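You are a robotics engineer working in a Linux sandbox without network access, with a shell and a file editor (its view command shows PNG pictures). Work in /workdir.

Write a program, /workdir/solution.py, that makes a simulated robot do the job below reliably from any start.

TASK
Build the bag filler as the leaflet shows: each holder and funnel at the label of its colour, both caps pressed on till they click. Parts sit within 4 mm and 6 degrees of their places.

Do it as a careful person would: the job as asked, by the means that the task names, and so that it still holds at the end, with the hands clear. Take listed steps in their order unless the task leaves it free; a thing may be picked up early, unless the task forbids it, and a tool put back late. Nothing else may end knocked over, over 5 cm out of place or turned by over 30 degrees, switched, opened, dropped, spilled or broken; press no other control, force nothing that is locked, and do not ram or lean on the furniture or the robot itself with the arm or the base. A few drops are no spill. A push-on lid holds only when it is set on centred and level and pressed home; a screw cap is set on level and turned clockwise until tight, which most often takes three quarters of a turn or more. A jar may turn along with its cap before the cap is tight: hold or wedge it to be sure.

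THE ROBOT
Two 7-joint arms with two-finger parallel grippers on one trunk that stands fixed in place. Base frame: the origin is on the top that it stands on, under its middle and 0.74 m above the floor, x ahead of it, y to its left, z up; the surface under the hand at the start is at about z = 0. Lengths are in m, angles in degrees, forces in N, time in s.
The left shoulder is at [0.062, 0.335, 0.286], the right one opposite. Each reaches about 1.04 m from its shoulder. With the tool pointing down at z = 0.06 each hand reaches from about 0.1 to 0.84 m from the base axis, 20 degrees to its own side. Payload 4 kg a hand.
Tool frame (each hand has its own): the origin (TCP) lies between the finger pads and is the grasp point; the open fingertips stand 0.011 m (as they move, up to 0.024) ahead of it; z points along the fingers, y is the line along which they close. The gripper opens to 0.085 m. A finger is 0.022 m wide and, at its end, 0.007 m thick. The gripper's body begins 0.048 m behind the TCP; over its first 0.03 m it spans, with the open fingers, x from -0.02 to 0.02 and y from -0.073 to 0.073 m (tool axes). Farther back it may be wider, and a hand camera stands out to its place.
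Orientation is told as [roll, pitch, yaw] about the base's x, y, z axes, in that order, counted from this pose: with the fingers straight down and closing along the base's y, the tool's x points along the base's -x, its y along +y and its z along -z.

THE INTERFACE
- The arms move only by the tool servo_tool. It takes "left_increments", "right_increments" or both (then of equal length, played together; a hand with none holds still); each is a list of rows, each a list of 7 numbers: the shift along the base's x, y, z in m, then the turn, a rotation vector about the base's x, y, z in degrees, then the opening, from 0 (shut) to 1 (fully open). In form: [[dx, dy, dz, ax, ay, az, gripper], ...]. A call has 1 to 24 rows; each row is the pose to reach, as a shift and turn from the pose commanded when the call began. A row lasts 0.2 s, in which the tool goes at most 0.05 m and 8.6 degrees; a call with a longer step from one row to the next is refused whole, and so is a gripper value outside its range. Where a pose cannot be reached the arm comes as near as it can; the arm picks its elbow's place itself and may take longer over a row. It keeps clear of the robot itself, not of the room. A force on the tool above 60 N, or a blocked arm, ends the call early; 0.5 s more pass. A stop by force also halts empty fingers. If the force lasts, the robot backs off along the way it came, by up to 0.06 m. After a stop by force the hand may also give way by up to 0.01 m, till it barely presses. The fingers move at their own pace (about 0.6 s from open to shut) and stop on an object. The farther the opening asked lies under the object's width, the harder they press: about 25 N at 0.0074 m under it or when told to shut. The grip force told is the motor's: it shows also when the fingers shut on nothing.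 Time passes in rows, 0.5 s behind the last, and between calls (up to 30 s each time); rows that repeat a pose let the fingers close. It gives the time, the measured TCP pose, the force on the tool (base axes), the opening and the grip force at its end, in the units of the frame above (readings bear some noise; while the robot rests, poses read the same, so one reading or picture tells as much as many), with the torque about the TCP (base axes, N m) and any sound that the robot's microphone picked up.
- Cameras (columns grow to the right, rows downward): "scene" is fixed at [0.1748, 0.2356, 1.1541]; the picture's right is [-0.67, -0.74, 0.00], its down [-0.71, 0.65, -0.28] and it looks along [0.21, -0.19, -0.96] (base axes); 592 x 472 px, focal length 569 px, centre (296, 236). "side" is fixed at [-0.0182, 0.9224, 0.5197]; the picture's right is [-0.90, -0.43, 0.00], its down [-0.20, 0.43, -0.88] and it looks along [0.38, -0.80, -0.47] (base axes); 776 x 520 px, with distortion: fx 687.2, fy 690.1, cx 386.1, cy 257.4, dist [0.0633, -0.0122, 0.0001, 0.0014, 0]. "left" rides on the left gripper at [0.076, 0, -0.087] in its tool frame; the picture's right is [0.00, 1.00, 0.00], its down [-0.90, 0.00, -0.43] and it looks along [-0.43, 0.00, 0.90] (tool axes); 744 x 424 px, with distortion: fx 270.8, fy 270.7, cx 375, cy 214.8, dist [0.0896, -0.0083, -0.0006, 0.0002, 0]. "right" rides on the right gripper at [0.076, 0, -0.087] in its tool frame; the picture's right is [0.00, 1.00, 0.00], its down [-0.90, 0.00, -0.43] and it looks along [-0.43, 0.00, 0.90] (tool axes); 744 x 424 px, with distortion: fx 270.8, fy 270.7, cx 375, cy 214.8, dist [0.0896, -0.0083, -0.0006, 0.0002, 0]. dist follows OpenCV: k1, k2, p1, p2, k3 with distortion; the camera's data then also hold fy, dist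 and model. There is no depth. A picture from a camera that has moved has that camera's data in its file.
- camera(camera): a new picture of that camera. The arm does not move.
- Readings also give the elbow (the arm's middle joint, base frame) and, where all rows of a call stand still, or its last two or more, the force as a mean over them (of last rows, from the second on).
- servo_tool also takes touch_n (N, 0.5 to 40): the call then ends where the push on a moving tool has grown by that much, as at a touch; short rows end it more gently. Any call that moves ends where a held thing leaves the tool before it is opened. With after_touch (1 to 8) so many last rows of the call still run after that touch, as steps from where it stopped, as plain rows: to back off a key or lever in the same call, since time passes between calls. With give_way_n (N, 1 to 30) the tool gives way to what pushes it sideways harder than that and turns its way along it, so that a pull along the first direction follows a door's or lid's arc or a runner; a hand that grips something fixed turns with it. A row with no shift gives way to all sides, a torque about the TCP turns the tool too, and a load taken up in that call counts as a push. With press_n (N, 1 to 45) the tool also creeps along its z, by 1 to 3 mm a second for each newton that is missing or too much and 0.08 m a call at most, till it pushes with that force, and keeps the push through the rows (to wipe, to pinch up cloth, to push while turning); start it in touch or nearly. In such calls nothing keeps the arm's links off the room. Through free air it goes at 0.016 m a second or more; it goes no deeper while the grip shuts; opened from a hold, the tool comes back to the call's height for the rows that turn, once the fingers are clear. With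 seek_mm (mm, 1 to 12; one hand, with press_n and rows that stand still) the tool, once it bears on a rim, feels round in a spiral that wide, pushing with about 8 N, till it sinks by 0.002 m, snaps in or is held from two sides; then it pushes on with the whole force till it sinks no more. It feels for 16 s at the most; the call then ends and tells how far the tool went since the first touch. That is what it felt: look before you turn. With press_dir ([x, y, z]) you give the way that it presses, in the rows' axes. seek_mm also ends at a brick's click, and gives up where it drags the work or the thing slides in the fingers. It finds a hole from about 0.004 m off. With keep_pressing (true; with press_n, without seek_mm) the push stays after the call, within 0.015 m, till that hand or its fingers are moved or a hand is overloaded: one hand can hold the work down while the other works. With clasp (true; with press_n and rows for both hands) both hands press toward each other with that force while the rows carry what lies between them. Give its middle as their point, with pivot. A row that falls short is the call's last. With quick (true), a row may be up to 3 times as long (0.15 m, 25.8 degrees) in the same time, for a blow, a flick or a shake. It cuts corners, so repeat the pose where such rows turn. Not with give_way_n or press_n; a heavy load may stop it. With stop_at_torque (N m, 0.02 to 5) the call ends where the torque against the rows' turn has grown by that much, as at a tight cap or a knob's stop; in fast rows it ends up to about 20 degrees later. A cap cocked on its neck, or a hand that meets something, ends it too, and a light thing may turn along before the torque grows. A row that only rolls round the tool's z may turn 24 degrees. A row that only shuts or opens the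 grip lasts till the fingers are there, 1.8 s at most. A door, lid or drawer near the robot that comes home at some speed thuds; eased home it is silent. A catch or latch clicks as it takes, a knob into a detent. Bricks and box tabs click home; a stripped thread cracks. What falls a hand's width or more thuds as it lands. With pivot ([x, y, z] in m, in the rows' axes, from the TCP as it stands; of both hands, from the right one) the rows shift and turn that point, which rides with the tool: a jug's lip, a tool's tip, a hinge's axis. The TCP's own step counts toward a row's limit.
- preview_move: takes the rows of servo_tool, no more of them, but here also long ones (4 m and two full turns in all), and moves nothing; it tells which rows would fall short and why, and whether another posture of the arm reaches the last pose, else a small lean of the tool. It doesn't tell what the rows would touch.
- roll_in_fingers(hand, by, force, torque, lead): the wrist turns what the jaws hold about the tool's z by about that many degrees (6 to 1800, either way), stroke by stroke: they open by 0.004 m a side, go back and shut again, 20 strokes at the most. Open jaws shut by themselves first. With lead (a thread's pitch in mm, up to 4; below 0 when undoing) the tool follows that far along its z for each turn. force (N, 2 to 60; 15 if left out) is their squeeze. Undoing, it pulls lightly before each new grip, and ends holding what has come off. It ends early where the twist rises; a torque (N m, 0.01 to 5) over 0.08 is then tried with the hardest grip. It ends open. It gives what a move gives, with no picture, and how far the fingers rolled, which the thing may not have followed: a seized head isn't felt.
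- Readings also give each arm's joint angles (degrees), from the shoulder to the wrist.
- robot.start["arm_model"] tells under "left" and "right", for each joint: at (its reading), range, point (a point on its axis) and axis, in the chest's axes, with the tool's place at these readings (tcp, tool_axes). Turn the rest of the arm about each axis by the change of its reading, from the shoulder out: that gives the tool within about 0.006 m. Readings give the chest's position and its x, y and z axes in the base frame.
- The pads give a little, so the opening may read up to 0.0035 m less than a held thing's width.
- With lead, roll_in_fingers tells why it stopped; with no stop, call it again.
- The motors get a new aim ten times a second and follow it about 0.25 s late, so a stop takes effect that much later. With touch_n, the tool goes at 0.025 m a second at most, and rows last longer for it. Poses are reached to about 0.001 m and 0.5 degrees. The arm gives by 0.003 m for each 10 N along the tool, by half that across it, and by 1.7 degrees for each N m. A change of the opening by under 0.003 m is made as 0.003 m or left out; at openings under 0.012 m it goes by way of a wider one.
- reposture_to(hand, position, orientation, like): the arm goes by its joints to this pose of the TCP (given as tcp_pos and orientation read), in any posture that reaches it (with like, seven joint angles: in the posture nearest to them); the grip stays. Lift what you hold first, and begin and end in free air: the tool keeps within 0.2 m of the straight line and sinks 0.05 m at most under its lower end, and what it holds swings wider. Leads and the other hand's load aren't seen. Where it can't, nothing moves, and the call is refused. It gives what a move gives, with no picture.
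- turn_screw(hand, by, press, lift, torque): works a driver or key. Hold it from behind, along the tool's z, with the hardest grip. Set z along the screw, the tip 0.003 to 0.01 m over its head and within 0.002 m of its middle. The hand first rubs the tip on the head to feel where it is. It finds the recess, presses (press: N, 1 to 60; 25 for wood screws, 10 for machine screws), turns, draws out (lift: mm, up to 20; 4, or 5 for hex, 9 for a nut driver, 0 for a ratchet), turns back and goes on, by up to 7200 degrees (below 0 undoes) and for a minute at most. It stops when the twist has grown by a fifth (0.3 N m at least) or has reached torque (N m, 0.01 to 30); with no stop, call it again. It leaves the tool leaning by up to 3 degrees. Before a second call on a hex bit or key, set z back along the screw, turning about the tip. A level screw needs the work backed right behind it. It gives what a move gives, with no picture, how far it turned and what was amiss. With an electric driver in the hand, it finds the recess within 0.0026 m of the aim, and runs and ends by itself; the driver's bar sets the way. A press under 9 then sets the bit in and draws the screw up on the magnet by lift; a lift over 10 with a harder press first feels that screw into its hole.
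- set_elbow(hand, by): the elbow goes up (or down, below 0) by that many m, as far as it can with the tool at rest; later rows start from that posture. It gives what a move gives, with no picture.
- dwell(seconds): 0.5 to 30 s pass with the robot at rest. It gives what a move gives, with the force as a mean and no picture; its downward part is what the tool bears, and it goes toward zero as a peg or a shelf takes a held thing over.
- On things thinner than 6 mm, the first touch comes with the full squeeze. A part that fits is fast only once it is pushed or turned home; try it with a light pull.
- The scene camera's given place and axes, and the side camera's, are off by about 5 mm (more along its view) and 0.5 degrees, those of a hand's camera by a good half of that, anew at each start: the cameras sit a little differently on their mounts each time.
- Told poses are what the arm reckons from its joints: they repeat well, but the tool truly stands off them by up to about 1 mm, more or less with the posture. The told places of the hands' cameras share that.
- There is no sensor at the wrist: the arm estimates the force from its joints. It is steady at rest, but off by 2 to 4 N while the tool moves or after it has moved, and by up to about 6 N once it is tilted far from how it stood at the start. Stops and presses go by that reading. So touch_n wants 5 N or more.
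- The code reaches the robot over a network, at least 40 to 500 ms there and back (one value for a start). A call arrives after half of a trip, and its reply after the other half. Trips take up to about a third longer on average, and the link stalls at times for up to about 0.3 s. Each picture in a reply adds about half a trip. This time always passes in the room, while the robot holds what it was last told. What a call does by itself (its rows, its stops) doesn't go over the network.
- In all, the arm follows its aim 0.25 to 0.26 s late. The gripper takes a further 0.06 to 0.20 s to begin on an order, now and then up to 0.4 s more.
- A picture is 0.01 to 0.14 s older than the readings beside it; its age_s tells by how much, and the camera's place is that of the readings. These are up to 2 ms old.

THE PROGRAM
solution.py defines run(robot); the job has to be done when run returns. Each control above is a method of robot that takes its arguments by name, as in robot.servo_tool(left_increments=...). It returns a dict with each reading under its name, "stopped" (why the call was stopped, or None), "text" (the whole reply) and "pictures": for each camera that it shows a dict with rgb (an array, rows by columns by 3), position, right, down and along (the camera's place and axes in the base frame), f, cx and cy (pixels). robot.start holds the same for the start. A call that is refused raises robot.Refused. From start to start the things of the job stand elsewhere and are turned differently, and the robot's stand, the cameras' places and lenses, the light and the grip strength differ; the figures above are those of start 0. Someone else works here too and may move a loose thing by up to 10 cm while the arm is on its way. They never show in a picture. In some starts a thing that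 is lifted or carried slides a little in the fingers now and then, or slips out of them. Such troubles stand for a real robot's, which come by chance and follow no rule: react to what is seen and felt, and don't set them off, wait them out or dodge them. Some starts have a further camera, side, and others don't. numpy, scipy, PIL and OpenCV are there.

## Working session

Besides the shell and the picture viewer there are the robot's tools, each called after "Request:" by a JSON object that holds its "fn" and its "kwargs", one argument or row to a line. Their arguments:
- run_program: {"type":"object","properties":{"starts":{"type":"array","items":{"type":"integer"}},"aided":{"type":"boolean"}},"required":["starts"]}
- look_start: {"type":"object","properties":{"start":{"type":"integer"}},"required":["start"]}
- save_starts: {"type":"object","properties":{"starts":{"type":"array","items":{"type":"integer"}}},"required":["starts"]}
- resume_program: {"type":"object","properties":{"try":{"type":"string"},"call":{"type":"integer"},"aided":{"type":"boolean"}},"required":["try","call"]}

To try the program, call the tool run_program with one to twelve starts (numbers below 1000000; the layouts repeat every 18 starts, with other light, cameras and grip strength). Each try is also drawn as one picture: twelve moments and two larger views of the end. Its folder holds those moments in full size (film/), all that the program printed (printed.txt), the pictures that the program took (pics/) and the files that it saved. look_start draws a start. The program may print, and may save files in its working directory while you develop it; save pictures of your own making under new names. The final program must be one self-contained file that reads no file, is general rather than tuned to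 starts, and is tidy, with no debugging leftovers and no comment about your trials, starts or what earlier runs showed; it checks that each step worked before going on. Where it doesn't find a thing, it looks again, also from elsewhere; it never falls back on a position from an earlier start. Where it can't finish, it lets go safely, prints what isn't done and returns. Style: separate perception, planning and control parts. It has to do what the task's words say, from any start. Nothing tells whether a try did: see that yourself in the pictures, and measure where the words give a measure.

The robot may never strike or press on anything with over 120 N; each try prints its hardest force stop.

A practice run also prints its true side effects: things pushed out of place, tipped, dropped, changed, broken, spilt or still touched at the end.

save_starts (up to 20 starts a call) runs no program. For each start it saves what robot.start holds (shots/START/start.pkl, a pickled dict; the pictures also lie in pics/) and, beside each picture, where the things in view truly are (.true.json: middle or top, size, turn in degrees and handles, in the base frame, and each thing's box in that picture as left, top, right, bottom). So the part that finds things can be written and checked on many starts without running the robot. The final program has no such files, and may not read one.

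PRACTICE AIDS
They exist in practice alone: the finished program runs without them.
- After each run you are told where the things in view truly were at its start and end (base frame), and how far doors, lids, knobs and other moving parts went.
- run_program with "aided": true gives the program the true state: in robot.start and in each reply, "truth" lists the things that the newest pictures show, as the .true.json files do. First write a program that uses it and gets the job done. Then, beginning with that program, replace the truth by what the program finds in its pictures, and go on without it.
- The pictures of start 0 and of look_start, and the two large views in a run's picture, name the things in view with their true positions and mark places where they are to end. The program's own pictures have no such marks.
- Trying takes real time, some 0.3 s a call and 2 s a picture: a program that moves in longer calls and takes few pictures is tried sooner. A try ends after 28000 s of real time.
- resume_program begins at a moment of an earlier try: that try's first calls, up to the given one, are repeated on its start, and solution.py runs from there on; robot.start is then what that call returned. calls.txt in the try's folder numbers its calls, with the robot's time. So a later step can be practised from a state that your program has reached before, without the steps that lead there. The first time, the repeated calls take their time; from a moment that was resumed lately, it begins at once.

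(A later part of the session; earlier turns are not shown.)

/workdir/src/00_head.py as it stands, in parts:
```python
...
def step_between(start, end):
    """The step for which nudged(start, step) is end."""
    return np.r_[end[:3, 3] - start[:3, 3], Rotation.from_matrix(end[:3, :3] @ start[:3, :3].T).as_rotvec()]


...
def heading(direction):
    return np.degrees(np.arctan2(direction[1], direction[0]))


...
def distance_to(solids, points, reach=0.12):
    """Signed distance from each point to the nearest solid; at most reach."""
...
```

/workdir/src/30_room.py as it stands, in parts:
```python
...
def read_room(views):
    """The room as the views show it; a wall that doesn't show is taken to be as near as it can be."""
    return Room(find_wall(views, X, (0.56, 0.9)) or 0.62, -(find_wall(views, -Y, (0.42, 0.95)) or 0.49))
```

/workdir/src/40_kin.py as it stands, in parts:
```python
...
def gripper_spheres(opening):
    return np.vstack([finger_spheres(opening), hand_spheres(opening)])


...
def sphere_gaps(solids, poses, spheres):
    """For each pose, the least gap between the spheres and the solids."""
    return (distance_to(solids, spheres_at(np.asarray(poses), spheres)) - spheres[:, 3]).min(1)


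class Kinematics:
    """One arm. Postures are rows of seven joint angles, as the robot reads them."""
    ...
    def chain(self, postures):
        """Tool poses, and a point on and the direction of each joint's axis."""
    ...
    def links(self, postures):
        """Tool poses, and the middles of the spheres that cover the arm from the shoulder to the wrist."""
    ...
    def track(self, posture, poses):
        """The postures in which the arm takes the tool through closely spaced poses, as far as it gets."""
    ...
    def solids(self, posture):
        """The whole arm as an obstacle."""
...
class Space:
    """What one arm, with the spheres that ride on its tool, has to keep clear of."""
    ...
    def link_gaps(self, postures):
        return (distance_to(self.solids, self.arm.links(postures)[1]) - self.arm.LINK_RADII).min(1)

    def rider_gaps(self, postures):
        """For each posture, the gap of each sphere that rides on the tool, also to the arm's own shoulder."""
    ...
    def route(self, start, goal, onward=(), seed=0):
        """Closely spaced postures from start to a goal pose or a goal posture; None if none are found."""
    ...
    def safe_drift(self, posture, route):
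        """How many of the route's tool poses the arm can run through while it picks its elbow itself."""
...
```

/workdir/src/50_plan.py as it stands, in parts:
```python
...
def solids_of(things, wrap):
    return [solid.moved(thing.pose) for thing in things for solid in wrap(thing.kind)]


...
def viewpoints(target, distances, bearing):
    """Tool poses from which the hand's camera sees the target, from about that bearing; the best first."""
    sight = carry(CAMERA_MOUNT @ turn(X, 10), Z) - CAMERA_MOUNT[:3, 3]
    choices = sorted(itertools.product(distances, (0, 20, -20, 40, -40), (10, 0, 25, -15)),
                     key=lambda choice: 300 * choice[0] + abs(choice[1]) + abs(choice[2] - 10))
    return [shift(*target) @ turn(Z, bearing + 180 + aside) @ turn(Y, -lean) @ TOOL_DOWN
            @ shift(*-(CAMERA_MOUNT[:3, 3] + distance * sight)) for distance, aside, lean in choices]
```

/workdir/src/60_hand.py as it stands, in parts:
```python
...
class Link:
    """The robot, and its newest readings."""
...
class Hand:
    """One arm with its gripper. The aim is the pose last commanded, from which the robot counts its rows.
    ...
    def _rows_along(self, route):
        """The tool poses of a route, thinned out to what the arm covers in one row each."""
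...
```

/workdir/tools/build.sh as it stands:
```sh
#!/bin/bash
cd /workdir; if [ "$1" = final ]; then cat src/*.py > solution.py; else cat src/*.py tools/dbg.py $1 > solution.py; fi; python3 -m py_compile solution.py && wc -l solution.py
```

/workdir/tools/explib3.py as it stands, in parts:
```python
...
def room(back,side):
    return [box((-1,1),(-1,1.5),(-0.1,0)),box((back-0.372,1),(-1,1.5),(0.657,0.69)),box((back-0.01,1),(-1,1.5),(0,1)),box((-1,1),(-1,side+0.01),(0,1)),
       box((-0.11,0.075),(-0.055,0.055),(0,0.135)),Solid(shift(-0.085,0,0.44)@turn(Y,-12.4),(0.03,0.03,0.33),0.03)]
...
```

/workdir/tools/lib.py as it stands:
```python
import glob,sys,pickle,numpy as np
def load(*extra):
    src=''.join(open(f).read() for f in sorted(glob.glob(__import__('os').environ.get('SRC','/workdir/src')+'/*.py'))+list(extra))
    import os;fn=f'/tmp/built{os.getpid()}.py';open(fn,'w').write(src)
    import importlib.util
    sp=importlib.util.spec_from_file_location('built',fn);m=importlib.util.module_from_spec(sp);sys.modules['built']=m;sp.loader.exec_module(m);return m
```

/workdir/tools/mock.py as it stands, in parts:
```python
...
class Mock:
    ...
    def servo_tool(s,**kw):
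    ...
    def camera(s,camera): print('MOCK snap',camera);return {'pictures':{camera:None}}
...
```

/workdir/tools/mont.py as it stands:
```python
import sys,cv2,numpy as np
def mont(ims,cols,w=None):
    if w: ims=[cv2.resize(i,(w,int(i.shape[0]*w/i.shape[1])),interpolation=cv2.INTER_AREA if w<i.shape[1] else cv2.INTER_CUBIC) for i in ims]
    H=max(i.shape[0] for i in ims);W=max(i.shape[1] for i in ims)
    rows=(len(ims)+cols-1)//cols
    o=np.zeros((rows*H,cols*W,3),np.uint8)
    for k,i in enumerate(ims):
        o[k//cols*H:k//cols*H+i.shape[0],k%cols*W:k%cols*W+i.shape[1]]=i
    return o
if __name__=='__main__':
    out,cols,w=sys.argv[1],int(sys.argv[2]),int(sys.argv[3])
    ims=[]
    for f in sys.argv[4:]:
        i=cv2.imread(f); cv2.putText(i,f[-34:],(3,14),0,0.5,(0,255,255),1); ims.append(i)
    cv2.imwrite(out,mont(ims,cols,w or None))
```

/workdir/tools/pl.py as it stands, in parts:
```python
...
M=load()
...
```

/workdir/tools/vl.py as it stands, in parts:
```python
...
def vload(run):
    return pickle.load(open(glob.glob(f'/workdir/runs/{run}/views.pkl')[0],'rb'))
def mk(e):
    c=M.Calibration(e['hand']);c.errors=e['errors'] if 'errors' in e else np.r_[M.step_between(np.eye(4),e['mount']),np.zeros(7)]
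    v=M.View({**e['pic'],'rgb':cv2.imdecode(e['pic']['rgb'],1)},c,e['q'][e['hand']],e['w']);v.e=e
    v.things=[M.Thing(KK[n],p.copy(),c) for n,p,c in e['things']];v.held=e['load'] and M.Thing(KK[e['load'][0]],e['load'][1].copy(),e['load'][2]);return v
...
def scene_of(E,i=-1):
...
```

```bash
cd /workdir && export OMP_NUM_THREADS=1 && cat runs/025_start47/pics/$(ls runs/025_start47/pics | grep json | tail -1); echo; python3 - <<'EOF'
import json,glob,numpy as np
calls=[l.split() for l in open('runs/025_start47/calls.txt')]
cams=[c for c in calls if c[3]=='camera']
fs=sorted(f for f in glob.glob('runs/025_start47/pics/*.json') if '/000_' not in f)
print(len(cams),len(fs))
for c,f in zip(cams,fs):
    d=json.load(open(f));p=np.array(d['position']);a=np.array(d['along'])
    if int(c[0])>380: print(c[0],c[1],f.split('/')[-1][:-5],p.round(2),(p-a*p[2]/a[2]).round(2)[:2])
EOF
```

```text
{"position": [0.3597, 0.1531, 0.3328], "right": [0.9997, 0.0261, -0.0021], "down": [0.0226, -0.8163, 0.5771], "along": [0.0133, -0.577, -0.8166], "f": 270.8, "cx": 375.0, "cy": 214.8, "fy": 270.7, "dist": [0.0896, -0.0083, -0.0006, 0.0002, 0], "model": "radial", "age_s": 0.044}
135 135
382 802.9 424_left [0.37 0.57 0.19] [0.3  0.51]
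385 807.9 428_left [0.37 0.57 0.12] [0.33 0.53]
396 834.4 439_left [ 0.41 -0.15  0.29] [ 0.31 -0.04]
398 836.9 441_left [ 0.41 -0.15  0.27] [ 0.32 -0.05]
404 846.4 447_left [ 0.41 -0.15  0.32] [ 0.3  -0.03]
416 866.0 460_left [ 0.32 -0.05  0.33] [0.41 0.17]
418 870.9 462_left [0.47 0.04 0.33] [0.23 0.06]
427 889.8 471_right [0.46 0.02 0.33] [0.24 0.09]
429 894.9 473_right [0.36 0.15 0.33] [ 0.37 -0.08]
432 902.5 477_right [ 0.4  -0.22  0.25] [ 0.28 -0.25]
435 907.6 480_right [ 0.4  -0.22  0.18] [ 0.32 -0.25]
442 920.8 487_right [0.42 0.02 0.33] [ 0.3  -0.08]
444 924.1 489_right [0.42 0.02 0.31] [ 0.3  -0.08]
451 938.7 496_right [0.42 0.02 0.33] [ 0.3  -0.08]
456 947.0 501_right [ 0.52 -0.26  0.25] [ 0.4  -0.29]
459 952.1 505_right [ 0.52 -0.26  0.18] [ 0.44 -0.28]
465 965.3 511_right [0.41 0.19 0.33] [0.32 0.06]
467 968.3 513_right [0.41 0.19 0.31] [0.33 0.07]
474 982.8 520_right [0.41 0.19 0.33] [0.32 0.06]
483 996.2 529_right [ 0.57 -0.37  0.25] [ 0.46 -0.37]
486 1001.5 532_right [ 0.57 -0.37  0.18] [ 0.49 -0.37]
492 1015.8 539_right [0.41 0.11 0.33] [ 0.32 -0.02]
494 1019.3 541_right [0.41 0.11 0.31] [ 0.32 -0.01]
501 1034.1 548_right [0.41 0.11 0.33] [ 0.32 -0.02]
514 1061.5 562_left [ 0.32 -0.05  0.33] [0.41 0.17]
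518 1069.3 566_left [0.47 0.05 0.33] [0.23 0.05]
527 1088.9 575_right [0.46 0.02 0.33] [0.24 0.09]
531 1096.9 579_right [0.36 0.15 0.33] [ 0.37 -0.08]
534 1111.6 582_right [ 0.41 -0.39  0.22] [ 0.22 -0.35]
537 1116.8 586_right [ 0.39 -0.39  0.16] [ 0.26 -0.36]
544 1130.8 593_right [0.41 0.05 0.35] [ 0.25 -0.19]
546 1134.1 595_right [0.41 0.06 0.29] [ 0.28 -0.15]
552 1145.0 601_right [0.42 0.07 0.34] [ 0.27 -0.17]
557 1157.0 606_right [ 0.49 -0.42  0.22] [ 0.31 -0.37]
560 1162.0 609_right [ 0.48 -0.41  0.16] [ 0.35 -0.38]
566 1176.1 616_right [0.42 0.13 0.35] [ 0.25 -0.11]
568 1179.3 618_right [0.42 0.13 0.29] [ 0.28 -0.07]
574 1190.2 624_right [0.43 0.15 0.34] [ 0.27 -0.09]
577 1226.2 627_right [ 0.31 -0.37  0.1 ] [ 0.1  -0.39]
580 1231.4 630_right [ 0.27 -0.38  0.05] [ 0.17 -0.38]
589 1251.8 640_right [0.21 0.16 0.09] [ 0.21 -0.02]
595 1260.3 646_right [0.21 0.21 0.11] [ 0.21 -0.01]
603 1285.6 654_left [0.15 0.03 0.16] [0.26 0.  ]
605 1289.7 656_left [ 0.19 -0.05  0.16] [0.23 0.06]
607 1293.8 658_left [ 0.28 -0.01  0.16] [0.17 0.03]
609 1298.0 660_left [0.24 0.08 0.16] [ 0.19 -0.02]
613 1310.8 665_left [ 0.21 -0.18  0.11] [0.21 0.03]
616 1316.0 668_left [ 0.21 -0.14  0.06] [ 0.21 -0.03]
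625 1335.4 677_left [0.32 0.1  0.39] [0.55 0.22]
627 1338.1 679_left [0.32 0.1  0.33] [0.52 0.21]
633 1348.4 685_left [0.26 0.08 0.34] [0.47 0.18]
636 1355.8 688_left [ 0.32 -0.05  0.33] [0.41 0.17]
642 1367.6 694_left [0.47 0.04 0.33] [0.23 0.06]
654 1392.3 707_right [0.46 0.02 0.33] [0.24 0.09]
656 1397.2 709_right [0.36 0.15 0.33] [ 0.37 -0.08]
```

```bash
cd /workdir && export OMP_NUM_THREADS=1 && cat > tools/cams.py <<'EOF'
import json,glob,sys,numpy as np
r=sys.argv[1];lo,hi=int(sys.argv[2]),int(sys.argv[3])
calls=[l.split() for l in open(f'/workdir/runs/{r}/calls.txt')]
cams=[c for c in calls if c[3]=='camera']
fs=sorted(f for f in glob.glob(f'/workdir/runs/{r}/pics/*.json') if '/000_' not in f)
for c,f in zip(cams,fs):
    d=json.load(open(f));p=np.array(d['position']);a=np.array(d['along'])
    if lo<=int(c[0])<=hi: print(c[0],c[1],f.split('/')[-1][:-5],p.round(2),(p-a*p[2]/a[2]).round(2)[:2])
EOF
python3 tools/cams.py 025_start47 68 260; echo; grep -n "LOOK" runs/026_start47/log.txt | awk '{printf "%s:%s%s ", $2,$4,substr($7,1,5)}' | cut -c1-1200
```

```text
69 154.5 085_right [0.3  0.11 0.2 ] [0.4  0.01]
81 200.1 099_right [ 0.12 -0.38  0.29] [ 0.17 -0.37]
90 223.1 109_right [ 0.16 -0.5   0.26] [ 0.18 -0.32]
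92 226.7 112_right [ 0.27 -0.42  0.22] [ 0.12 -0.36]
94 230.5 114_right [ 0.25 -0.28  0.26] [ 0.13 -0.43]
100 248.8 121_right [ 0.12 -0.38  0.29] [ 0.17 -0.37]
102 254.6 124_right [ 0.14 -0.53  0.19] [ 0.12 -0.3 ]
104 259.4 126_right [ 0.27 -0.37  0.19] [ 0.05 -0.39]
108 269.9 131_right [ 0.12 -0.38  0.29] [ 0.12 -0.44]
118 295.6 142_left [ 0.25 -0.23  0.22] [ 0.19 -0.14]
121 300.9 145_left [ 0.25 -0.23  0.15] [ 0.21 -0.17]
128 312.8 153_left [0.44 0.04 0.2 ] [0.34 0.05]
130 315.0 155_left [0.44 0.04 0.17] [0.36 0.05]
136 323.9 162_left [0.44 0.04 0.23] [0.33 0.05]
146 343.6 173_right [ 0.33 -0.3   0.19] [ 0.16 -0.28]
149 348.7 176_right [ 0.31 -0.3   0.13] [ 0.2  -0.29]
156 362.0 184_right [0.36 0.07 0.17] [ 0.35 -0.08]
158 364.2 186_right [0.36 0.07 0.15] [ 0.35 -0.06]
164 373.3 192_right [0.36 0.09 0.2 ] [ 0.35 -0.08]
167 380.1 196_right [ 0.36 -0.37  0.19] [ 0.2  -0.37]
170 385.5 199_right [ 0.34 -0.37  0.12] [ 0.24 -0.37]
181 409.9 211_right [0.47 0.12 0.17] [0.32 0.13]
183 412.4 213_right [0.47 0.12 0.15] [0.35 0.13]
191 427.0 222_right [0.49 0.12 0.2 ] [0.32 0.13]
199 448.0 231_left [ 0.32 -0.05  0.33] [0.42 0.17]
205 458.8 237_left [0.47 0.04 0.33] [0.23 0.05]
218 484.8 251_right [0.46 0.02 0.33] [0.24 0.09]
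222 491.8 255_right [0.36 0.15 0.33] [ 0.37 -0.08]
229 508.8 263_left [0.46 0.43 0.29] [0.33 0.41]
232 513.8 266_left [0.47 0.43 0.22] [0.36 0.42]
237 522.9 271_left [0.45 0.18 0.27] [0.32 0.19]
239 525.0 274_left [0.45 0.18 0.24] [0.33 0.19]
245 535.0 280_left [0.45 0.18 0.29] [0.31 0.19]
248 539.8 283_left [0.45 0.5  0.29] [0.32 0.49]
251 545.0 286_left [0.46 0.51 0.22] [0.35 0.49]

7:rviews 9:rviews 11:rviews 13:rviews 15:rviews 17:rviews 19:rviews 21:rviews 23:rviews 30:lviews 32:lviews 34:lviews 36:lviews 38:lviews 40:lviews 42:lviews 44:lviews 46:lviews 56:lviews 58:lviews 60:lviews 65:rviews 67:rviews 69:rviews 74:rviews 78:rviews 80:rviews 82:rviews 91:ltake 94:l_gras 101:l_line 103:l_line 109:lconfi 119:rtake 122:r_gras 129:r_line 131:r_line 137:rconfi 140:rtake 143:r_gras 155:r_line 157:r_line 163:rconfi 173:lviews 177:lviews 188:rviews 192:rviews 198:ltake 201:l_gras 206:l_line 208:l_line 214:lconfi 217:ltake 220:l_gras 229:l_line 231:l_line 237:lconfi 239:lviews 243:lviews 254:rviews 258:rviews 270:ltake 273:l_gras 280:l_line 282:l_line 284:l_line 290:lconfi 292:lviews 296:lviews 309:rviews 311:rviews 317:ltake 320:l_gras 331:l_line 333:l_line 339:lconfi 352:ltake 355:l_gras 366:l_line 368:l_line 374:lconfi 384:lviews 386:lviews 393:rviews 395:rviews 398:rtake 401:r_gras 406:r_line 408:r_line 415:rconfi 418:rtake 421:r_gras 427:r_line 429:r_line 436:rconfi 439:rtake 442:r_gras 448:r_line 450:r_line 457:rconfi 468:lviews 470:lviews 481:rviews 483:rviews 486:rtake 489:r_gras 495:r_line 497:r_line 503:rconfi 508:rtake 511:r_gras 517:r_line 519:r_line 52
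```

```bash
cd /workdir && sed -n 70,110p runs/025_start47/calls.txt | tr '\n' ';'; echo; grep -n "" runs/026_start47/log.txt | sed -n 72,92p | cut -c1-200
```

```text
70 186.0 s servo_tool;71 187.6 s reposture_to;72 188.9 s servo_tool;73 190.2 s reposture_to;74 193.0 s servo_tool;75 194.6 s reposture_to;76 195.7 s servo_tool;77 197.0 s reposture_to;78 198.0 s servo_tool;79 199.1 s reposture_to;80 200.0 s reposture_to;81 200.1 s camera;82 203.1 s servo_tool;83 203.9 s servo_tool;84 205.6 s servo_tool;85 206.7 s reposture_to;86 212.2 s servo_tool;87 216.0 s servo_tool;88 218.3 s reposture_to;89 223.0 s servo_tool;90 223.1 s camera;91 226.6 s servo_tool;92 226.7 s camera;93 230.4 s servo_tool;94 230.5 s camera;95 236.7 s servo_tool;96 239.3 s reposture_to;97 243.0 s servo_tool;98 245.4 s reposture_to;99 248.7 s servo_tool;100 248.8 s camera;101 254.5 s servo_tool;102 254.6 s camera;103 259.3 s servo_tool;104 259.4 s camera;105 263.4 s servo_tool;106 265.7 s reposture_to;107 269.8 s servo_tool;108 269.9 s camera;109 275.8 s servo_tool;110 277.8 s reposture_to;
72:   70 servo r 24  t190 [351.7, -258.0, 155.3] F [0.5, -1.2, -1.9] w 85.2  
73:   71 servo r 17  t194 [241.9, -371.5, 185.5] F [-1.0, 0.2, 0.9] w 85.2  
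74:   72 repos r 0  t196 [242.6, -371.7, 185.2] F [-0.3, 2.0, -0.7] w 85.2  
75:   73 servo r 11  t199 [171.6, -375.1, 189.3] F [-1.2, 0.6, -1.3] w 85.2  
76:   74 LOOK r view 24 views_from
77:   75 servo r 13  t204 [160.7, -426.4, 152.7] F [0.0, -0.2, -0.8] w 85.2  
78:   76 repos r 0  t206 [160.0, -426.7, 152.4] F [-2.2, 0.2, -3.2] w 85.2  
79:   77 servo r 8  t208 [127.4, -426.6, 141.6] F [0.5, 1.9, -1.1] w 85.2  
80:   78 LOOK r view 25 views_from
81:   79 servo r 17  t213 [167.8, -380.3, 141.2] F [-2.9, 2.0, 0.7] w 85.2  
82:   80 LOOK r view 26 views_from
83:   81 servo r 19  t219 [123.2, -431.8, 189.4] F [0.6, 0.2, -1.6] w 85.2  
84:   82 LOOK r view 27 views_from
85:IDENT stopper True 4 views [ 0.124 -0.385  0.013] sup 0.68 err[-0.2, -0.0, 0.2] tilt 96.6/97 cpu 2
86:REVISE 28 views cpu 1 gone [] new [] missing []
87:PLAN call 82 yellow holder [ 0.201 -0.165  0.034] -> yellow holder left grip 3 tilts 0/0 cpu 0 MB 351 real 328
88:   83 servo r 12  t226 [197.5, -429.7, 229.7] F [-2.5, 1.0, -1.8] w 85.2  
89:   84 repos r 0  t229 [196.6, -429.3, 229.6] F [-1.1, 0.6, -0.4] w 85.2  
90:   85 servo r 10  t232 [257.4, -381.8, 270.4] F [-0.5, 0.0, 0.9] w 85.2  
91:   86 repos r 0  t234 [257.7, -381.8, 269.4] F [1.0, 0.3, -1.1] w 85.2  
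92:   87 servo l 17  t238 [364.1, 143.2, 206.4] F [0.5, 1.2, -0.1] w 85.2  
```

```bash
cd /workdir && cat > solution.py <<'EOF'
def run(robot):
    print(robot.start["text"])
    for c in ("scene","right"):
        robot.camera(camera=c)
EOF
```

```text
(no output)
```

Request:
{"fn": "resume_program", "kwargs": {
  "try": "025_start47",
  "call": 82
}}

```text
start 47: the program ran to its end; ended at 204 s after 2 calls; force stops 0; side effects: none; picture: runs/027_start47/film.png
truly, at the start (base frame, m): filler base middle [0.362, 0.049, 0.013], turned -93.0 degrees; upright middle [0.379, 0.496, 0.078], turned -83.0 degrees; upright middle [0.389, 0.422, 0.078], turned -83.0 degrees; funnel deck middle [0.333, 0.309, 0.021], turned 7.0 degrees; red bag holder middle [0.24, -0.368, 0.034], turned -90.0 degrees; red funnel middle [0.445, -0.28, 0.05], turned -90.0 degrees; stopper middle [0.378, -0.386, 0.047], turned -131.0 degrees; yellow bag holder middle [0.2, -0.166, 0.034], turned 35.0 degrees; yellow funnel middle [0.496, -0.372, 0.05], turned 3.0 degrees; stopper middle [0.124, -0.385, 0.013], turned -85.0 degrees; green bag holder middle [0.207, -0.287, 0.034], turned -5.0 degrees; green funnel middle [0.324, -0.244, 0.05], turned -41.0 degrees; stopper middle [0.292, -0.368, 0.047], turned 135.0 degrees; locking cap middle [0.31, 0.524, 0.018], turned 10.0 degrees; locking cap middle [0.224, 0.458, 0.018], turned -143.0 degrees; filler leaflet middle [0.62, 0.05, 0.133], turned -90.0 degrees
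truly, at the end (base frame, m): filler base middle [0.362, 0.049, 0.013], turned -93.0 degrees; upright middle [0.379, 0.496, 0.078], turned -83.0 degrees; upright middle [0.389, 0.422, 0.078], turned -83.0 degrees; funnel deck middle [0.333, 0.309, 0.021], turned 7.0 degrees; red bag holder middle [0.24, -0.368, 0.034], turned -90.0 degrees; red funnel middle [0.445, -0.28, 0.05], turned -90.0 degrees; stopper middle [0.378, -0.386, 0.047], turned -131.0 degrees; yellow bag holder middle [0.2, -0.166, 0.034], turned 35.0 degrees; yellow funnel middle [0.496, -0.372, 0.05], turned 3.0 degrees; stopper middle [0.124, -0.385, 0.013], turned -85.0 degrees; green bag holder middle [0.207, -0.287, 0.034], turned -5.0 degrees; green funnel middle [0.324, -0.244, 0.05], turned -41.0 degrees; stopper middle [0.292, -0.368, 0.047], turned 135.0 degrees; locking cap middle [0.31, 0.524, 0.018], turned 10.0 degrees; locking cap middle [0.224, 0.458, 0.018], turned -143.0 degrees; funnel board middle [0.35, -0.28, 0.012], turned -90.0 degrees
time: 203.1
left_tcp_pos: [0.163, 0.5056, 0.2694]
left_orientation: [0.2, -0.1, -120.1]
left_force: [0.4, 1.1, 0.2]
left_moment: [0.06, 0.0, 0.07]
left_grip_width: 0.0852
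left_grip_force: 0.1
left_joint angles: [-74.2, -11.9, -10.8, 123.7, -2.6, 68.2, 4.7]
left_elbow: [0.0311, 0.2469, 0.6969]
right_tcp_pos: [0.1717, -0.3763, 0.1907]
right_orientation: [-0.3, 14.5, 10.0]
right_force: [-1.6, 2.0, 0.4]
right_moment: [-0.17, -0.29, -0.16]
right_grip_width: 0.0852
right_grip_force: 0.0
right_joint angles: [-67.2, 60.2, -122.8, 137.1, 33.5, 93.1, 112.1]
right_elbow: [0.1869, -0.6699, 0.4998]
right joints allow a turn about the tool's z of: [0.0, -20.0]
the right upper arm leant on something, up to 57 N
chest position: [0.0, 0.0001, 0.2858]
chest axes: [[1.0, 0.0001, 0.0], [-0.0001, 1.0, -0.0002], [0.0, 0.0002, 1.0]]
hardest press of base, trunk or arm so far: 56 N
stops so far: 1
stopped in row 1 (right hand): the arm was blocked (upper arm on something outside); the commanded pose is now the measured one
```

```bash
cd /workdir && ls runs/027_start47/pics runs/027_start47/film; export OMP_NUM_THREADS=1; tools/build.sh final; cd tools; cat vl.py | head -40
```

```text
runs/027_start47/film:
00_0s.png
01_19s.png
02_32s.png
03_38s.png
04_50s.png
05_64s.png
06_107s.png
07_125s.png
08_140s.png
09_150s.png
10_197s.png
11_204s.png

runs/027_start47/pics:
102_scene.json
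102_scene.png
103_right.json
103_right.png
2732 solution.py
from pl import *
KK={k.name:k for k in vars(M).values() if isinstance(k,M.Kind)}
def vload(run):
    return pickle.load(open(glob.glob(f'/workdir/runs/{run}/views.pkl')[0],'rb'))
def mk(e):
    c=M.Calibration(e['hand']);c.errors=e['errors'] if 'errors' in e else np.r_[M.step_between(np.eye(4),e['mount']),np.zeros(7)]
    v=M.View({**e['pic'],'rgb':cv2.imdecode(e['pic']['rgb'],1)},c,e['q'][e['hand']],e['w']);v.e=e
    v.things=[M.Thing(KK[n],p.copy(),c) for n,p,c in e['things']];v.held=e['load'] and M.Thing(KK[e['load'][0]],e['load'][1].copy(),e['load'][2]);return v
def show(ims,cols,w=None,name='a'):
    import os
    if os.path.exists(f'/workdir/view/{name}.png'): os.remove(f'/workdir/view/{name}.png')
    cv2.imwrite(f'/workdir/view/{name}.png',mont([i for i in ims if i is not None],cols,w))
def scene_of(E,i=-1):
    V=[mk(e) for e in E[:18]];room=M.read_room(V);T=mk(E[i]).things
    s=M.Scene.__new__(M.Scene);s.room=room;s.base=T[0];s.steps=M.leaflet_steps(M.label_colours(s.base,V)[1]);s.slots=[x for st in s.steps for x in st]
    s.fixtures=T[1:4];s.loose=[];s.seated={};s.alarms=M.Counter()
    for t in T[4:]:
        sl=[x for x in s.slots if s.is_in(t,x) and x not in s.seated]
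        if sl: s.seated[sl[0]]=t
        else: s.loose.append(t)
    return s
```

View /workdir/runs/027_start47/film.png

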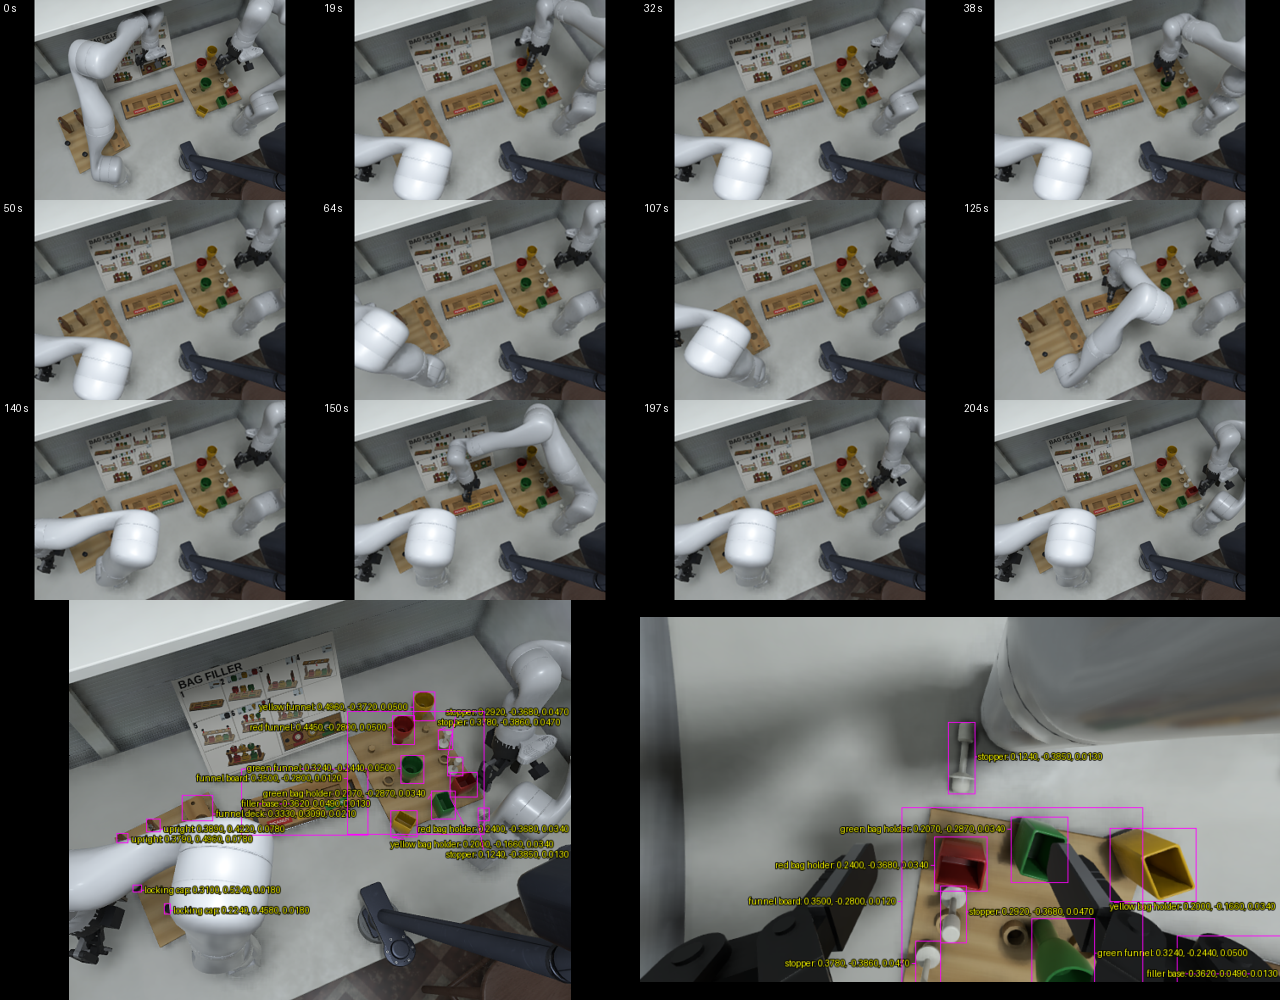

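```bash
cd /workdir/tools && export OMP_NUM_THREADS=1 && cat > t_b.py <<'EOF'
from vl import *
E=vload('026_start47');s=scene_of(E,24);print(s.room)
arm=M.Kinematics('right');q=np.array([-67.2, 60.2, -122.8, 137.1, 33.5, 93.1, 112.1])
t,m=arm.links(q);print(m[0].round(3));print((M.distance_to(s.room.solids,m[0])-arm.LINK_RADII).round(3))
print(arm.chain(q)[1][0,3])
import glob
for r in sorted(glob.glob('/workdir/runs/02[236]_*/views.pkl')):
    E=vload(r.split('/')[-2]);V=[mk(e) for e in E[:18]];rm=M.read_room(V);print(r.split('/')[-2],round(rm.back,3),round(rm.side,3))
EOF
python3 t_b.py
```

```text
Room(back=np.float64(0.7085000000000001), side=np.float64(-0.7005000000000002))
[[ 0.093 -0.415  0.338]
 [ 0.125 -0.501  0.39 ]
 [ 0.158 -0.586  0.443]
 [ 0.205 -0.675  0.479]
 [ 0.176 -0.667  0.511]
 [ 0.205 -0.594  0.494]
 [ 0.219 -0.517  0.493]
 [ 0.234 -0.439  0.492]
 [ 0.262 -0.365  0.487]
 [ 0.234 -0.359  0.494]]
[ 0.068  0.068  0.055 -0.038 -0.03   0.049  0.074  0.075  0.075  0.075]
[ 0.19062554 -0.67119627  0.49502664]
022_start24 0.721 -0.65
022_start26 0.73 -0.695
022_start27 0.721 -0.5
022_start28 0.67 -0.689
022_start29 0.718 -0.698
022_start32 0.718 -0.596
023_start33 0.73 -0.743
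023_start35 0.712 -0.647
023_start36 0.718 -0.686
023_start37 0.712 -0.602
023_start38 0.667 -0.647
023_start39 0.721 -0.692
026_start47 0.709 -0.701
026_start48 0.712 -0.599
026_start49 0.676 -0.647
026_start50 0.718 -0.593
```

Request:
{"fn": "resume_program", "kwargs": {
  "try": "025_start47",
  "call": 80
}}

```text
start 47: the program crashed; ended at 200 s after 0 calls; force stops 0; side effects: none; picture: runs/028_start47/film.png
truly, at the start (base frame, m): filler base middle [0.362, 0.049, 0.013], turned -93.0 degrees; upright middle [0.379, 0.496, 0.078], turned -83.0 degrees; upright middle [0.389, 0.422, 0.078], turned -83.0 degrees; funnel deck middle [0.333, 0.309, 0.021], turned 7.0 degrees; red bag holder middle [0.24, -0.368, 0.034], turned -90.0 degrees; red funnel middle [0.445, -0.28, 0.05], turned -90.0 degrees; stopper middle [0.378, -0.386, 0.047], turned -131.0 degrees; yellow bag holder middle [0.2, -0.166, 0.034], turned 35.0 degrees; yellow funnel middle [0.496, -0.372, 0.05], turned 3.0 degrees; stopper middle [0.124, -0.385, 0.013], turned -85.0 degrees; green bag holder middle [0.207, -0.287, 0.034], turned -5.0 degrees; green funnel middle [0.324, -0.244, 0.05], turned -41.0 degrees; stopper middle [0.292, -0.368, 0.047], turned 135.0 degrees; locking cap middle [0.31, 0.524, 0.018], turned 10.0 degrees; locking cap middle [0.224, 0.458, 0.018], turned -143.0 degrees; filler leaflet middle [0.62, 0.05, 0.133], turned -90.0 degrees
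truly, at the end (base frame, m): filler base middle [0.362, 0.049, 0.013], turned -93.0 degrees; upright middle [0.379, 0.496, 0.078], turned -83.0 degrees; upright middle [0.389, 0.422, 0.078], turned -83.0 degrees; funnel deck middle [0.333, 0.309, 0.021], turned 7.0 degrees; red bag holder middle [0.24, -0.368, 0.034], turned -90.0 degrees; red funnel middle [0.445, -0.28, 0.05], turned -90.0 degrees; stopper middle [0.378, -0.386, 0.047], turned -131.0 degrees; yellow bag holder middle [0.2, -0.166, 0.034], turned 35.0 degrees; yellow funnel middle [0.496, -0.372, 0.05], turned 3.0 degrees; stopper middle [0.124, -0.385, 0.013], turned -85.0 degrees; green bag holder middle [0.207, -0.287, 0.034], turned -5.0 degrees; green funnel middle [0.324, -0.244, 0.05], turned -41.0 degrees; stopper middle [0.292, -0.368, 0.047], turned 135.0 degrees; locking cap middle [0.31, 0.524, 0.018], turned 10.0 degrees; locking cap middle [0.224, 0.458, 0.018], turned -143.0 degrees; funnel board middle [0.35, -0.28, 0.012], turned -90.0 degrees
Traceback (most recent call last):
  File "solution.py", line 2725, in run
    job = Job(robot)
  File "solution.py", line 2653, in __init__
    self.scout = Scout(robot)
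                 ~~~~~^^^^^^^
  File "solution.py", line 2332, in __init__
    self.room = read_room([hand.view(robot.start["pictures"][name]) for name, hand in self.hands.items()])
                                     ~~~~~~~~~~~~~~~~~~~~~~~^^^^^^
KeyError: 'left'
```

```bash
cd /workdir && cat > solution.py <<'EOF'
def run(robot):
    print("\n".join(l for l in robot.start["text"].splitlines() if not l.startswith(("left","chest"))))
EOF
```

```text
(no output)
```

Request:
{"fn": "resume_program", "kwargs": {
  "try": "025_start47",
  "call": 80
}}

```text
start 47: the program ran to its end; ended at 200 s after 0 calls; force stops 0; side effects: none; picture: runs/029_start47/film.png
truly, at the start (base frame, m): filler base middle [0.362, 0.049, 0.013], turned -93.0 degrees; upright middle [0.379, 0.496, 0.078], turned -83.0 degrees; upright middle [0.389, 0.422, 0.078], turned -83.0 degrees; funnel deck middle [0.333, 0.309, 0.021], turned 7.0 degrees; red bag holder middle [0.24, -0.368, 0.034], turned -90.0 degrees; red funnel middle [0.445, -0.28, 0.05], turned -90.0 degrees; stopper middle [0.378, -0.386, 0.047], turned -131.0 degrees; yellow bag holder middle [0.2, -0.166, 0.034], turned 35.0 degrees; yellow funnel middle [0.496, -0.372, 0.05], turned 3.0 degrees; stopper middle [0.124, -0.385, 0.013], turned -85.0 degrees; green bag holder middle [0.207, -0.287, 0.034], turned -5.0 degrees; green funnel middle [0.324, -0.244, 0.05], turned -41.0 degrees; stopper middle [0.292, -0.368, 0.047], turned 135.0 degrees; locking cap middle [0.31, 0.524, 0.018], turned 10.0 degrees; locking cap middle [0.224, 0.458, 0.018], turned -143.0 degrees; filler leaflet middle [0.62, 0.05, 0.133], turned -90.0 degrees
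truly, at the end (base frame, m): filler base middle [0.362, 0.049, 0.013], turned -93.0 degrees; upright middle [0.379, 0.496, 0.078], turned -83.0 degrees; upright middle [0.389, 0.422, 0.078], turned -83.0 degrees; funnel deck middle [0.333, 0.309, 0.021], turned 7.0 degrees; red bag holder middle [0.24, -0.368, 0.034], turned -90.0 degrees; red funnel middle [0.445, -0.28, 0.05], turned -90.0 degrees; stopper middle [0.378, -0.386, 0.047], turned -131.0 degrees; yellow bag holder middle [0.2, -0.166, 0.034], turned 35.0 degrees; yellow funnel middle [0.496, -0.372, 0.05], turned 3.0 degrees; stopper middle [0.124, -0.385, 0.013], turned -85.0 degrees; green bag holder middle [0.207, -0.287, 0.034], turned -5.0 degrees; green funnel middle [0.324, -0.244, 0.05], turned -41.0 degrees; stopper middle [0.292, -0.368, 0.047], turned 135.0 degrees; locking cap middle [0.31, 0.524, 0.018], turned 10.0 degrees; locking cap middle [0.224, 0.458, 0.018], turned -143.0 degrees; funnel board middle [0.35, -0.28, 0.012], turned -90.0 degrees
time: 200.0
right_tcp_pos: [0.1717, -0.3753, 0.1892]
right_orientation: [0.2, 14.8, 9.9]
right_force: [-0.1, 0.9, -0.3]
right_moment: [-0.06, 0.06, -0.15]
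right_grip_width: 0.0852
right_grip_force: 0.0
right_joint angles: [-81.5, 42.1, -111.6, 137.0, 31.4, 78.6, 137.7]
right_elbow: [0.0869, -0.6069, 0.6018]
```

```bash
cd /workdir/tools && export OMP_NUM_THREADS=1 && cat pl.py | head -20; cat > t_b.py <<'EOF'
from vl import *
np.set_printoptions(suppress=True,linewidth=200)
E=vload('026_start47');s=scene_of(E,24)
arm=M.Kinematics('right');q=np.array([-81.5, 42.1, -111.6, 137.0, 31.4, 78.6, 137.7])
left=M.Kinematics('left').solids(np.array([-74.2, -11.9, -10.8, 123.7, -2.6, 68.2, 4.7]))
sp=M.Space(arm,[*s.room.solids,*left,*M.solids_of(s.things,M.rough_solids)],M.gripper_spheres(0.085))
t=min(s.loose,key=lambda t:np.linalg.norm(t.middle-[.124,-.385,.013]))
out=M.heading(t.middle-arm.shoulder)
print('link gap',sp.link_gaps(q),'rider',sp.rider_gaps(q).min())
poses=M.viewpoints(t.middle,(0.16,0.19,0.23,0.28),out-45)
free=M.sphere_gaps(sp.solids,poses,sp.riders)>M.TRAVEL_GAP
k=0
for p in np.array(poses)[free]:
    for seed in (0,1):
        r=sp.route(q,p,(),seed)
        if r is not None:
            n=sp.safe_drift(q,r);print(p[:3,3].round(3),len(r),n);run=arm.track(q,arm.chain(r)[0])
            for a,b,g,h in list(zip(r,run,sp.link_gaps(run),sp.rider_gaps(run).min(1)))[::3]: print(a.round(0),b.round(0),round(g,3),round(h,3))
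            pickle.dump(arm.chain(r[:n])[0],open(f'/tmp/rows{k}.pkl','wb'));k+=1;break
    if k>=1: break
EOF
python3 t_b.py; grep -h "joints allow\|leant" ../runs/0*/log.txt | cut -c1-220 | head
```

```text
"""perception test helpers"""
import sys;sys.path.insert(0,'/workdir/tools')
from lib import *
import cv2,time,glob
from mont import mont
M=load()
KN={'filler base':'BASE','funnel deck':'DECK','locking cap':'CAP','upright':'UPRIGHT','stopper':'STOPPER','funnel board':'FUNNEL_BOARD','filler frame board':'FRAME_BOARD','filler leaflet':'LEAFLET'}
def kind_of(t): return getattr(M,KN.get(t['name']) or t['name'].split()[-1].upper())
def views_of(path):
    L=pickle.load(open(path,'rb'));mounts={h:np.eye(4) for h in M.HANDS};V=[]
    for e in L:
        if e['hand'] not in mounts: continue
        v=M.View(e['pic'],mounts[e['hand']],e['w'][e['hand']]);v.tag=e['tag'];v.hand=e['hand'];v.truth=e['truth'];V.append(v)
    return V,mounts
def all_truth(V):
    a={}
    for v in V:
        for t in v.truth or []: a[t['name'],tuple(t['centre'])]=t
    return list(a.values())
def tthing(t):
link gap [0.01292572] rider -0.0038815516657709284
[ 0.128 -0.427  0.141] 67 67
[ -84.   41. -111.  137.   31.   76.  137.] [ -84.   42. -112.  137.   32.   77.  136.] 0.013 0.002
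[ -93.   37. -110.  138.   31.   69.  135.] [ -90.   41. -112.  138.   33.   72.  129.] 0.017 0.002
[-101.   33. -109.  139.   31.   62.  133.] [ -96.   40. -112.  139.   35.   67.  123.] 0.026 0.008
[-110.   29. -108.  139.   31.   55.  131.] [-102.   38. -111.  139.   38.   62.  117.] 0.039 0.021
[-110.   29. -106.  139.   30.   55.  122.] [-105.   36. -109.  139.   36.   60.  111.] 0.054 0.025
[-111.   28. -104.  139.   29.   55.  113.] [-108.   34. -106.  139.   33.   58.  105.] 0.065 0.032
[-112.   28. -101.  139.   28.   55.  104.] [-110.   31. -103.  139.   31.   57.   99.] 0.065 0.032
[-112.   28.  -99.  139.   27.   55.   95.] [-112.   29.  -99.  139.   28.   55.   94.] 0.065 0.032
[-113.   28.  -97.  139.   26.   55.   86.] [-114.   26.  -96.  139.   25.   54.   88.] 0.065 0.032
[-113.   28.  -94.  139.   25.   55.   77.] [-115.   24.  -92.  139.   22.   53.   83.] 0.065 0.032
[-114.   28.  -92.  139.   24.   55.   68.] [-115.   21.  -87.  139.   19.   52.   77.] 0.065 0.031
[-115.   27.  -90.  139.   23.   55.   59.] [-115.   19.  -83.  139.   16.   51.   72.] 0.065 0.029
[-115.   27.  -88.  138.   22.   55.   50.] [-114.   18.  -78.  139.   13.   51.   65.] 0.065 0.026
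[-116.   27.  -85.  138.   22.   55.   41.] [-112.   17.  -72.  138.   11.   51.   58.] 0.065 0.028
[-116.   27.  -83.  138.   21.   55.   32.] [-110.   16.  -67.  138.    9.   51.   50.] 0.065 0.032
[-117.   27.  -81.  138.   20.   54.   23.] [-109.   15.  -63.  138.    8.   51.   42.] 0.065 0.032
[-118.   27.  -78.  138.   19.   54.   14.] [-107.   15.  -58.  138.    7.   52.   33.] 0.065 0.032
[-118.   26.  -76.  138.   18.   54.    5.] [-106.   15.  -54.  138.    5.   52.   24.] 0.065 0.032
[-119.   26.  -74.  138.   17.   54.   -4.] [-105.   15.  -50.  138.    4.   52.   15.] 0.065 0.032
[-120.   26.  -71.  138.   16.   54.  -13.] [-104.   15.  -46.  138.    4.   52.    6.] 0.065 0.032
[-120.   26.  -69.  138.   15.   54.  -22.] [-103.   15.  -43.  138.    3.   52.   -3.] 0.065 0.032
[-121.   26.  -67.  138.   14.   54.  -31.] [-102.   16.  -39.  138.    2.   53.  -12.] 0.065 0.032
[-121.   26.  -65.  138.   13.   54.  -40.] [-101.   16.  -36.  138.    1.   53.  -21.] 0.065 0.032
   220 servo l 4  t487 [234.8, 50.5, 141.7] F [1.6, 0.1, 1.1] w 55.9  {'the left forearm leant on something, up to 18 N': ''}
   222 servo l 12  t492 [180.4, -268.2, 127.4] F [-0.9, 0.4, 2.0] w 55.9  {'the left forearm leant on something, up to 11 N': ''}
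```

```bash
cd /workdir && export OMP_NUM_THREADS=1 && python3 - <<'EOF'
import pickle
p=pickle.load(open('/tmp/rows0.pkl','rb'))
open('/tmp/x.py','w').write('''
POSES=np.array(%r)
def run(robot):
    link=Link(robot);h=Hand(link,"right")
    class A:
        def chain(s,r): return [POSES]
    arm=h.arm;h.arm=A();rows=h._rows_along(None);h.arm=arm
    print(len(rows))
    def inc(poses): return [[*s[:3].tolist(),*np.degrees(s[3:]).tolist(),1] for s in (step_between(h.told_aim,p) for p in poses)]
    for n in (23,10,3):
        o=robot.preview_move(right_increments=inc(rows[:n]));print(n,o["text"],list(o))
    o=robot.servo_tool(right_increments=inc(rows[:23]))
    print("\\n".join(l for l in o["text"].splitlines() if not l.startswith(("left","chest"))))
'''%p.round(6).tolist())
EOF
cat src/*.py /tmp/x.py > solution.py
```

```text
(no output)
```

Request:
{"fn": "resume_program", "kwargs": {
  "try": "025_start47",
  "call": 80
}}

```text
start 47: the program ran to its end; ended at 202 s after 4 calls; force stops 0; side effects: none; picture: runs/030_start47/film.png
truly, at the start (base frame, m): filler base middle [0.362, 0.049, 0.013], turned -93.0 degrees; upright middle [0.379, 0.496, 0.078], turned -83.0 degrees; upright middle [0.389, 0.422, 0.078], turned -83.0 degrees; funnel deck middle [0.333, 0.309, 0.021], turned 7.0 degrees; red bag holder middle [0.24, -0.368, 0.034], turned -90.0 degrees; red funnel middle [0.445, -0.28, 0.05], turned -90.0 degrees; stopper middle [0.378, -0.386, 0.047], turned -131.0 degrees; yellow bag holder middle [0.2, -0.166, 0.034], turned 35.0 degrees; yellow funnel middle [0.496, -0.372, 0.05], turned 3.0 degrees; stopper middle [0.124, -0.385, 0.013], turned -85.0 degrees; green bag holder middle [0.207, -0.287,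 0.034], turned -5.0 degrees; green funnel middle [0.324, -0.244, 0.05], turned -41.0 degrees; stopper middle [0.292, -0.368, 0.047], turned 135.0 degrees; locking cap middle [0.31, 0.524, 0.018], turned 10.0 degrees; locking cap middle [0.224, 0.458, 0.018], turned -143.0 degrees; filler leaflet middle [0.62, 0.05, 0.133], turned -90.0 degrees
truly, at the end (base frame, m): filler base middle [0.362, 0.049, 0.013], turned -93.0 degrees; upright middle [0.379, 0.496, 0.078], turned -83.0 degrees; upright middle [0.389, 0.422, 0.078], turned -83.0 degrees; funnel deck middle [0.333, 0.309, 0.021], turned 7.0 degrees; red bag holder middle [0.24, -0.368, 0.034], turned -90.0 degrees; red funnel middle [0.445, -0.28, 0.05], turned -90.0 degrees; stopper middle [0.378, -0.386, 0.047], turned -131.0 degrees; yellow bag holder middle [0.2, -0.166, 0.034], turned 35.0 degrees; yellow funnel middle [0.496, -0.372, 0.05], turned 3.0 degrees; stopper middle [0.124, -0.385, 0.013], turned -85.0 degrees; green bag holder middle [0.207, -0.287, 0.034], turned -5.0 degrees; green funnel middle [0.324, -0.244, 0.05], turned -41.0 degrees; stopper middle [0.292, -0.368, 0.047], turned 135.0 degrees; locking cap middle [0.31, 0.524, 0.018], turned 10.0 degrees; locking cap middle [0.224, 0.458, 0.018], turned -143.0 degrees; funnel board middle [0.35, -0.28, 0.012], turned -90.0 degrees
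45
23 right hand would fall short: row 2, 3, 4, 5, 6, 7, 8, 9, 10, 11, 12, 13, 14, 15, 16, 17, 18, 19, 20, 21, 22, 23 (row 2: the arm would meet the robot's body; short by 0.003 m and 3.0 degrees; another posture of the arm reaches the last pose) ['stopped', 'text', 'right hand would fall short', 'pictures']
10 right hand would fall short: row 2, 3, 4, 5, 6, 7, 8, 9, 10 (row 2: the arm would meet the robot's body; short by 0.003 m and 3.0 degrees; another posture of the arm reaches the last pose) ['stopped', 'text', 'right hand would fall short', 'pictures']
3 right hand would fall short: row 2, 3 (row 2: the arm would meet the robot's body; short by 0.003 m and 3.0 degrees; another posture of the arm reaches the last pose) ['stopped', 'text', 'right hand would fall short', 'pictures']
time: 202.2
right_tcp_pos: [0.1713, -0.3758, 0.1898]
right_orientation: [0.0, 14.8, 9.8]
right_force: [-0.9, 1.5, 0.1]
right_moment: [-0.05, -0.09, -0.09]
right_grip_width: 0.0852
right_grip_force: 0.0
right_joint angles: [-67.7, 59.7, -121.9, 137.1, 33.6, 92.4, 113.1]
right_elbow: [0.183, -0.669, 0.5031]
right joints allow a turn about the tool's z of: [0.0, -20.0]
the right upper arm leant on something, up to 26 N
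stops so far: 1
stopped in row 1 (right hand): the arm was blocked (upper arm on something outside); the commanded pose is now the measured one
```

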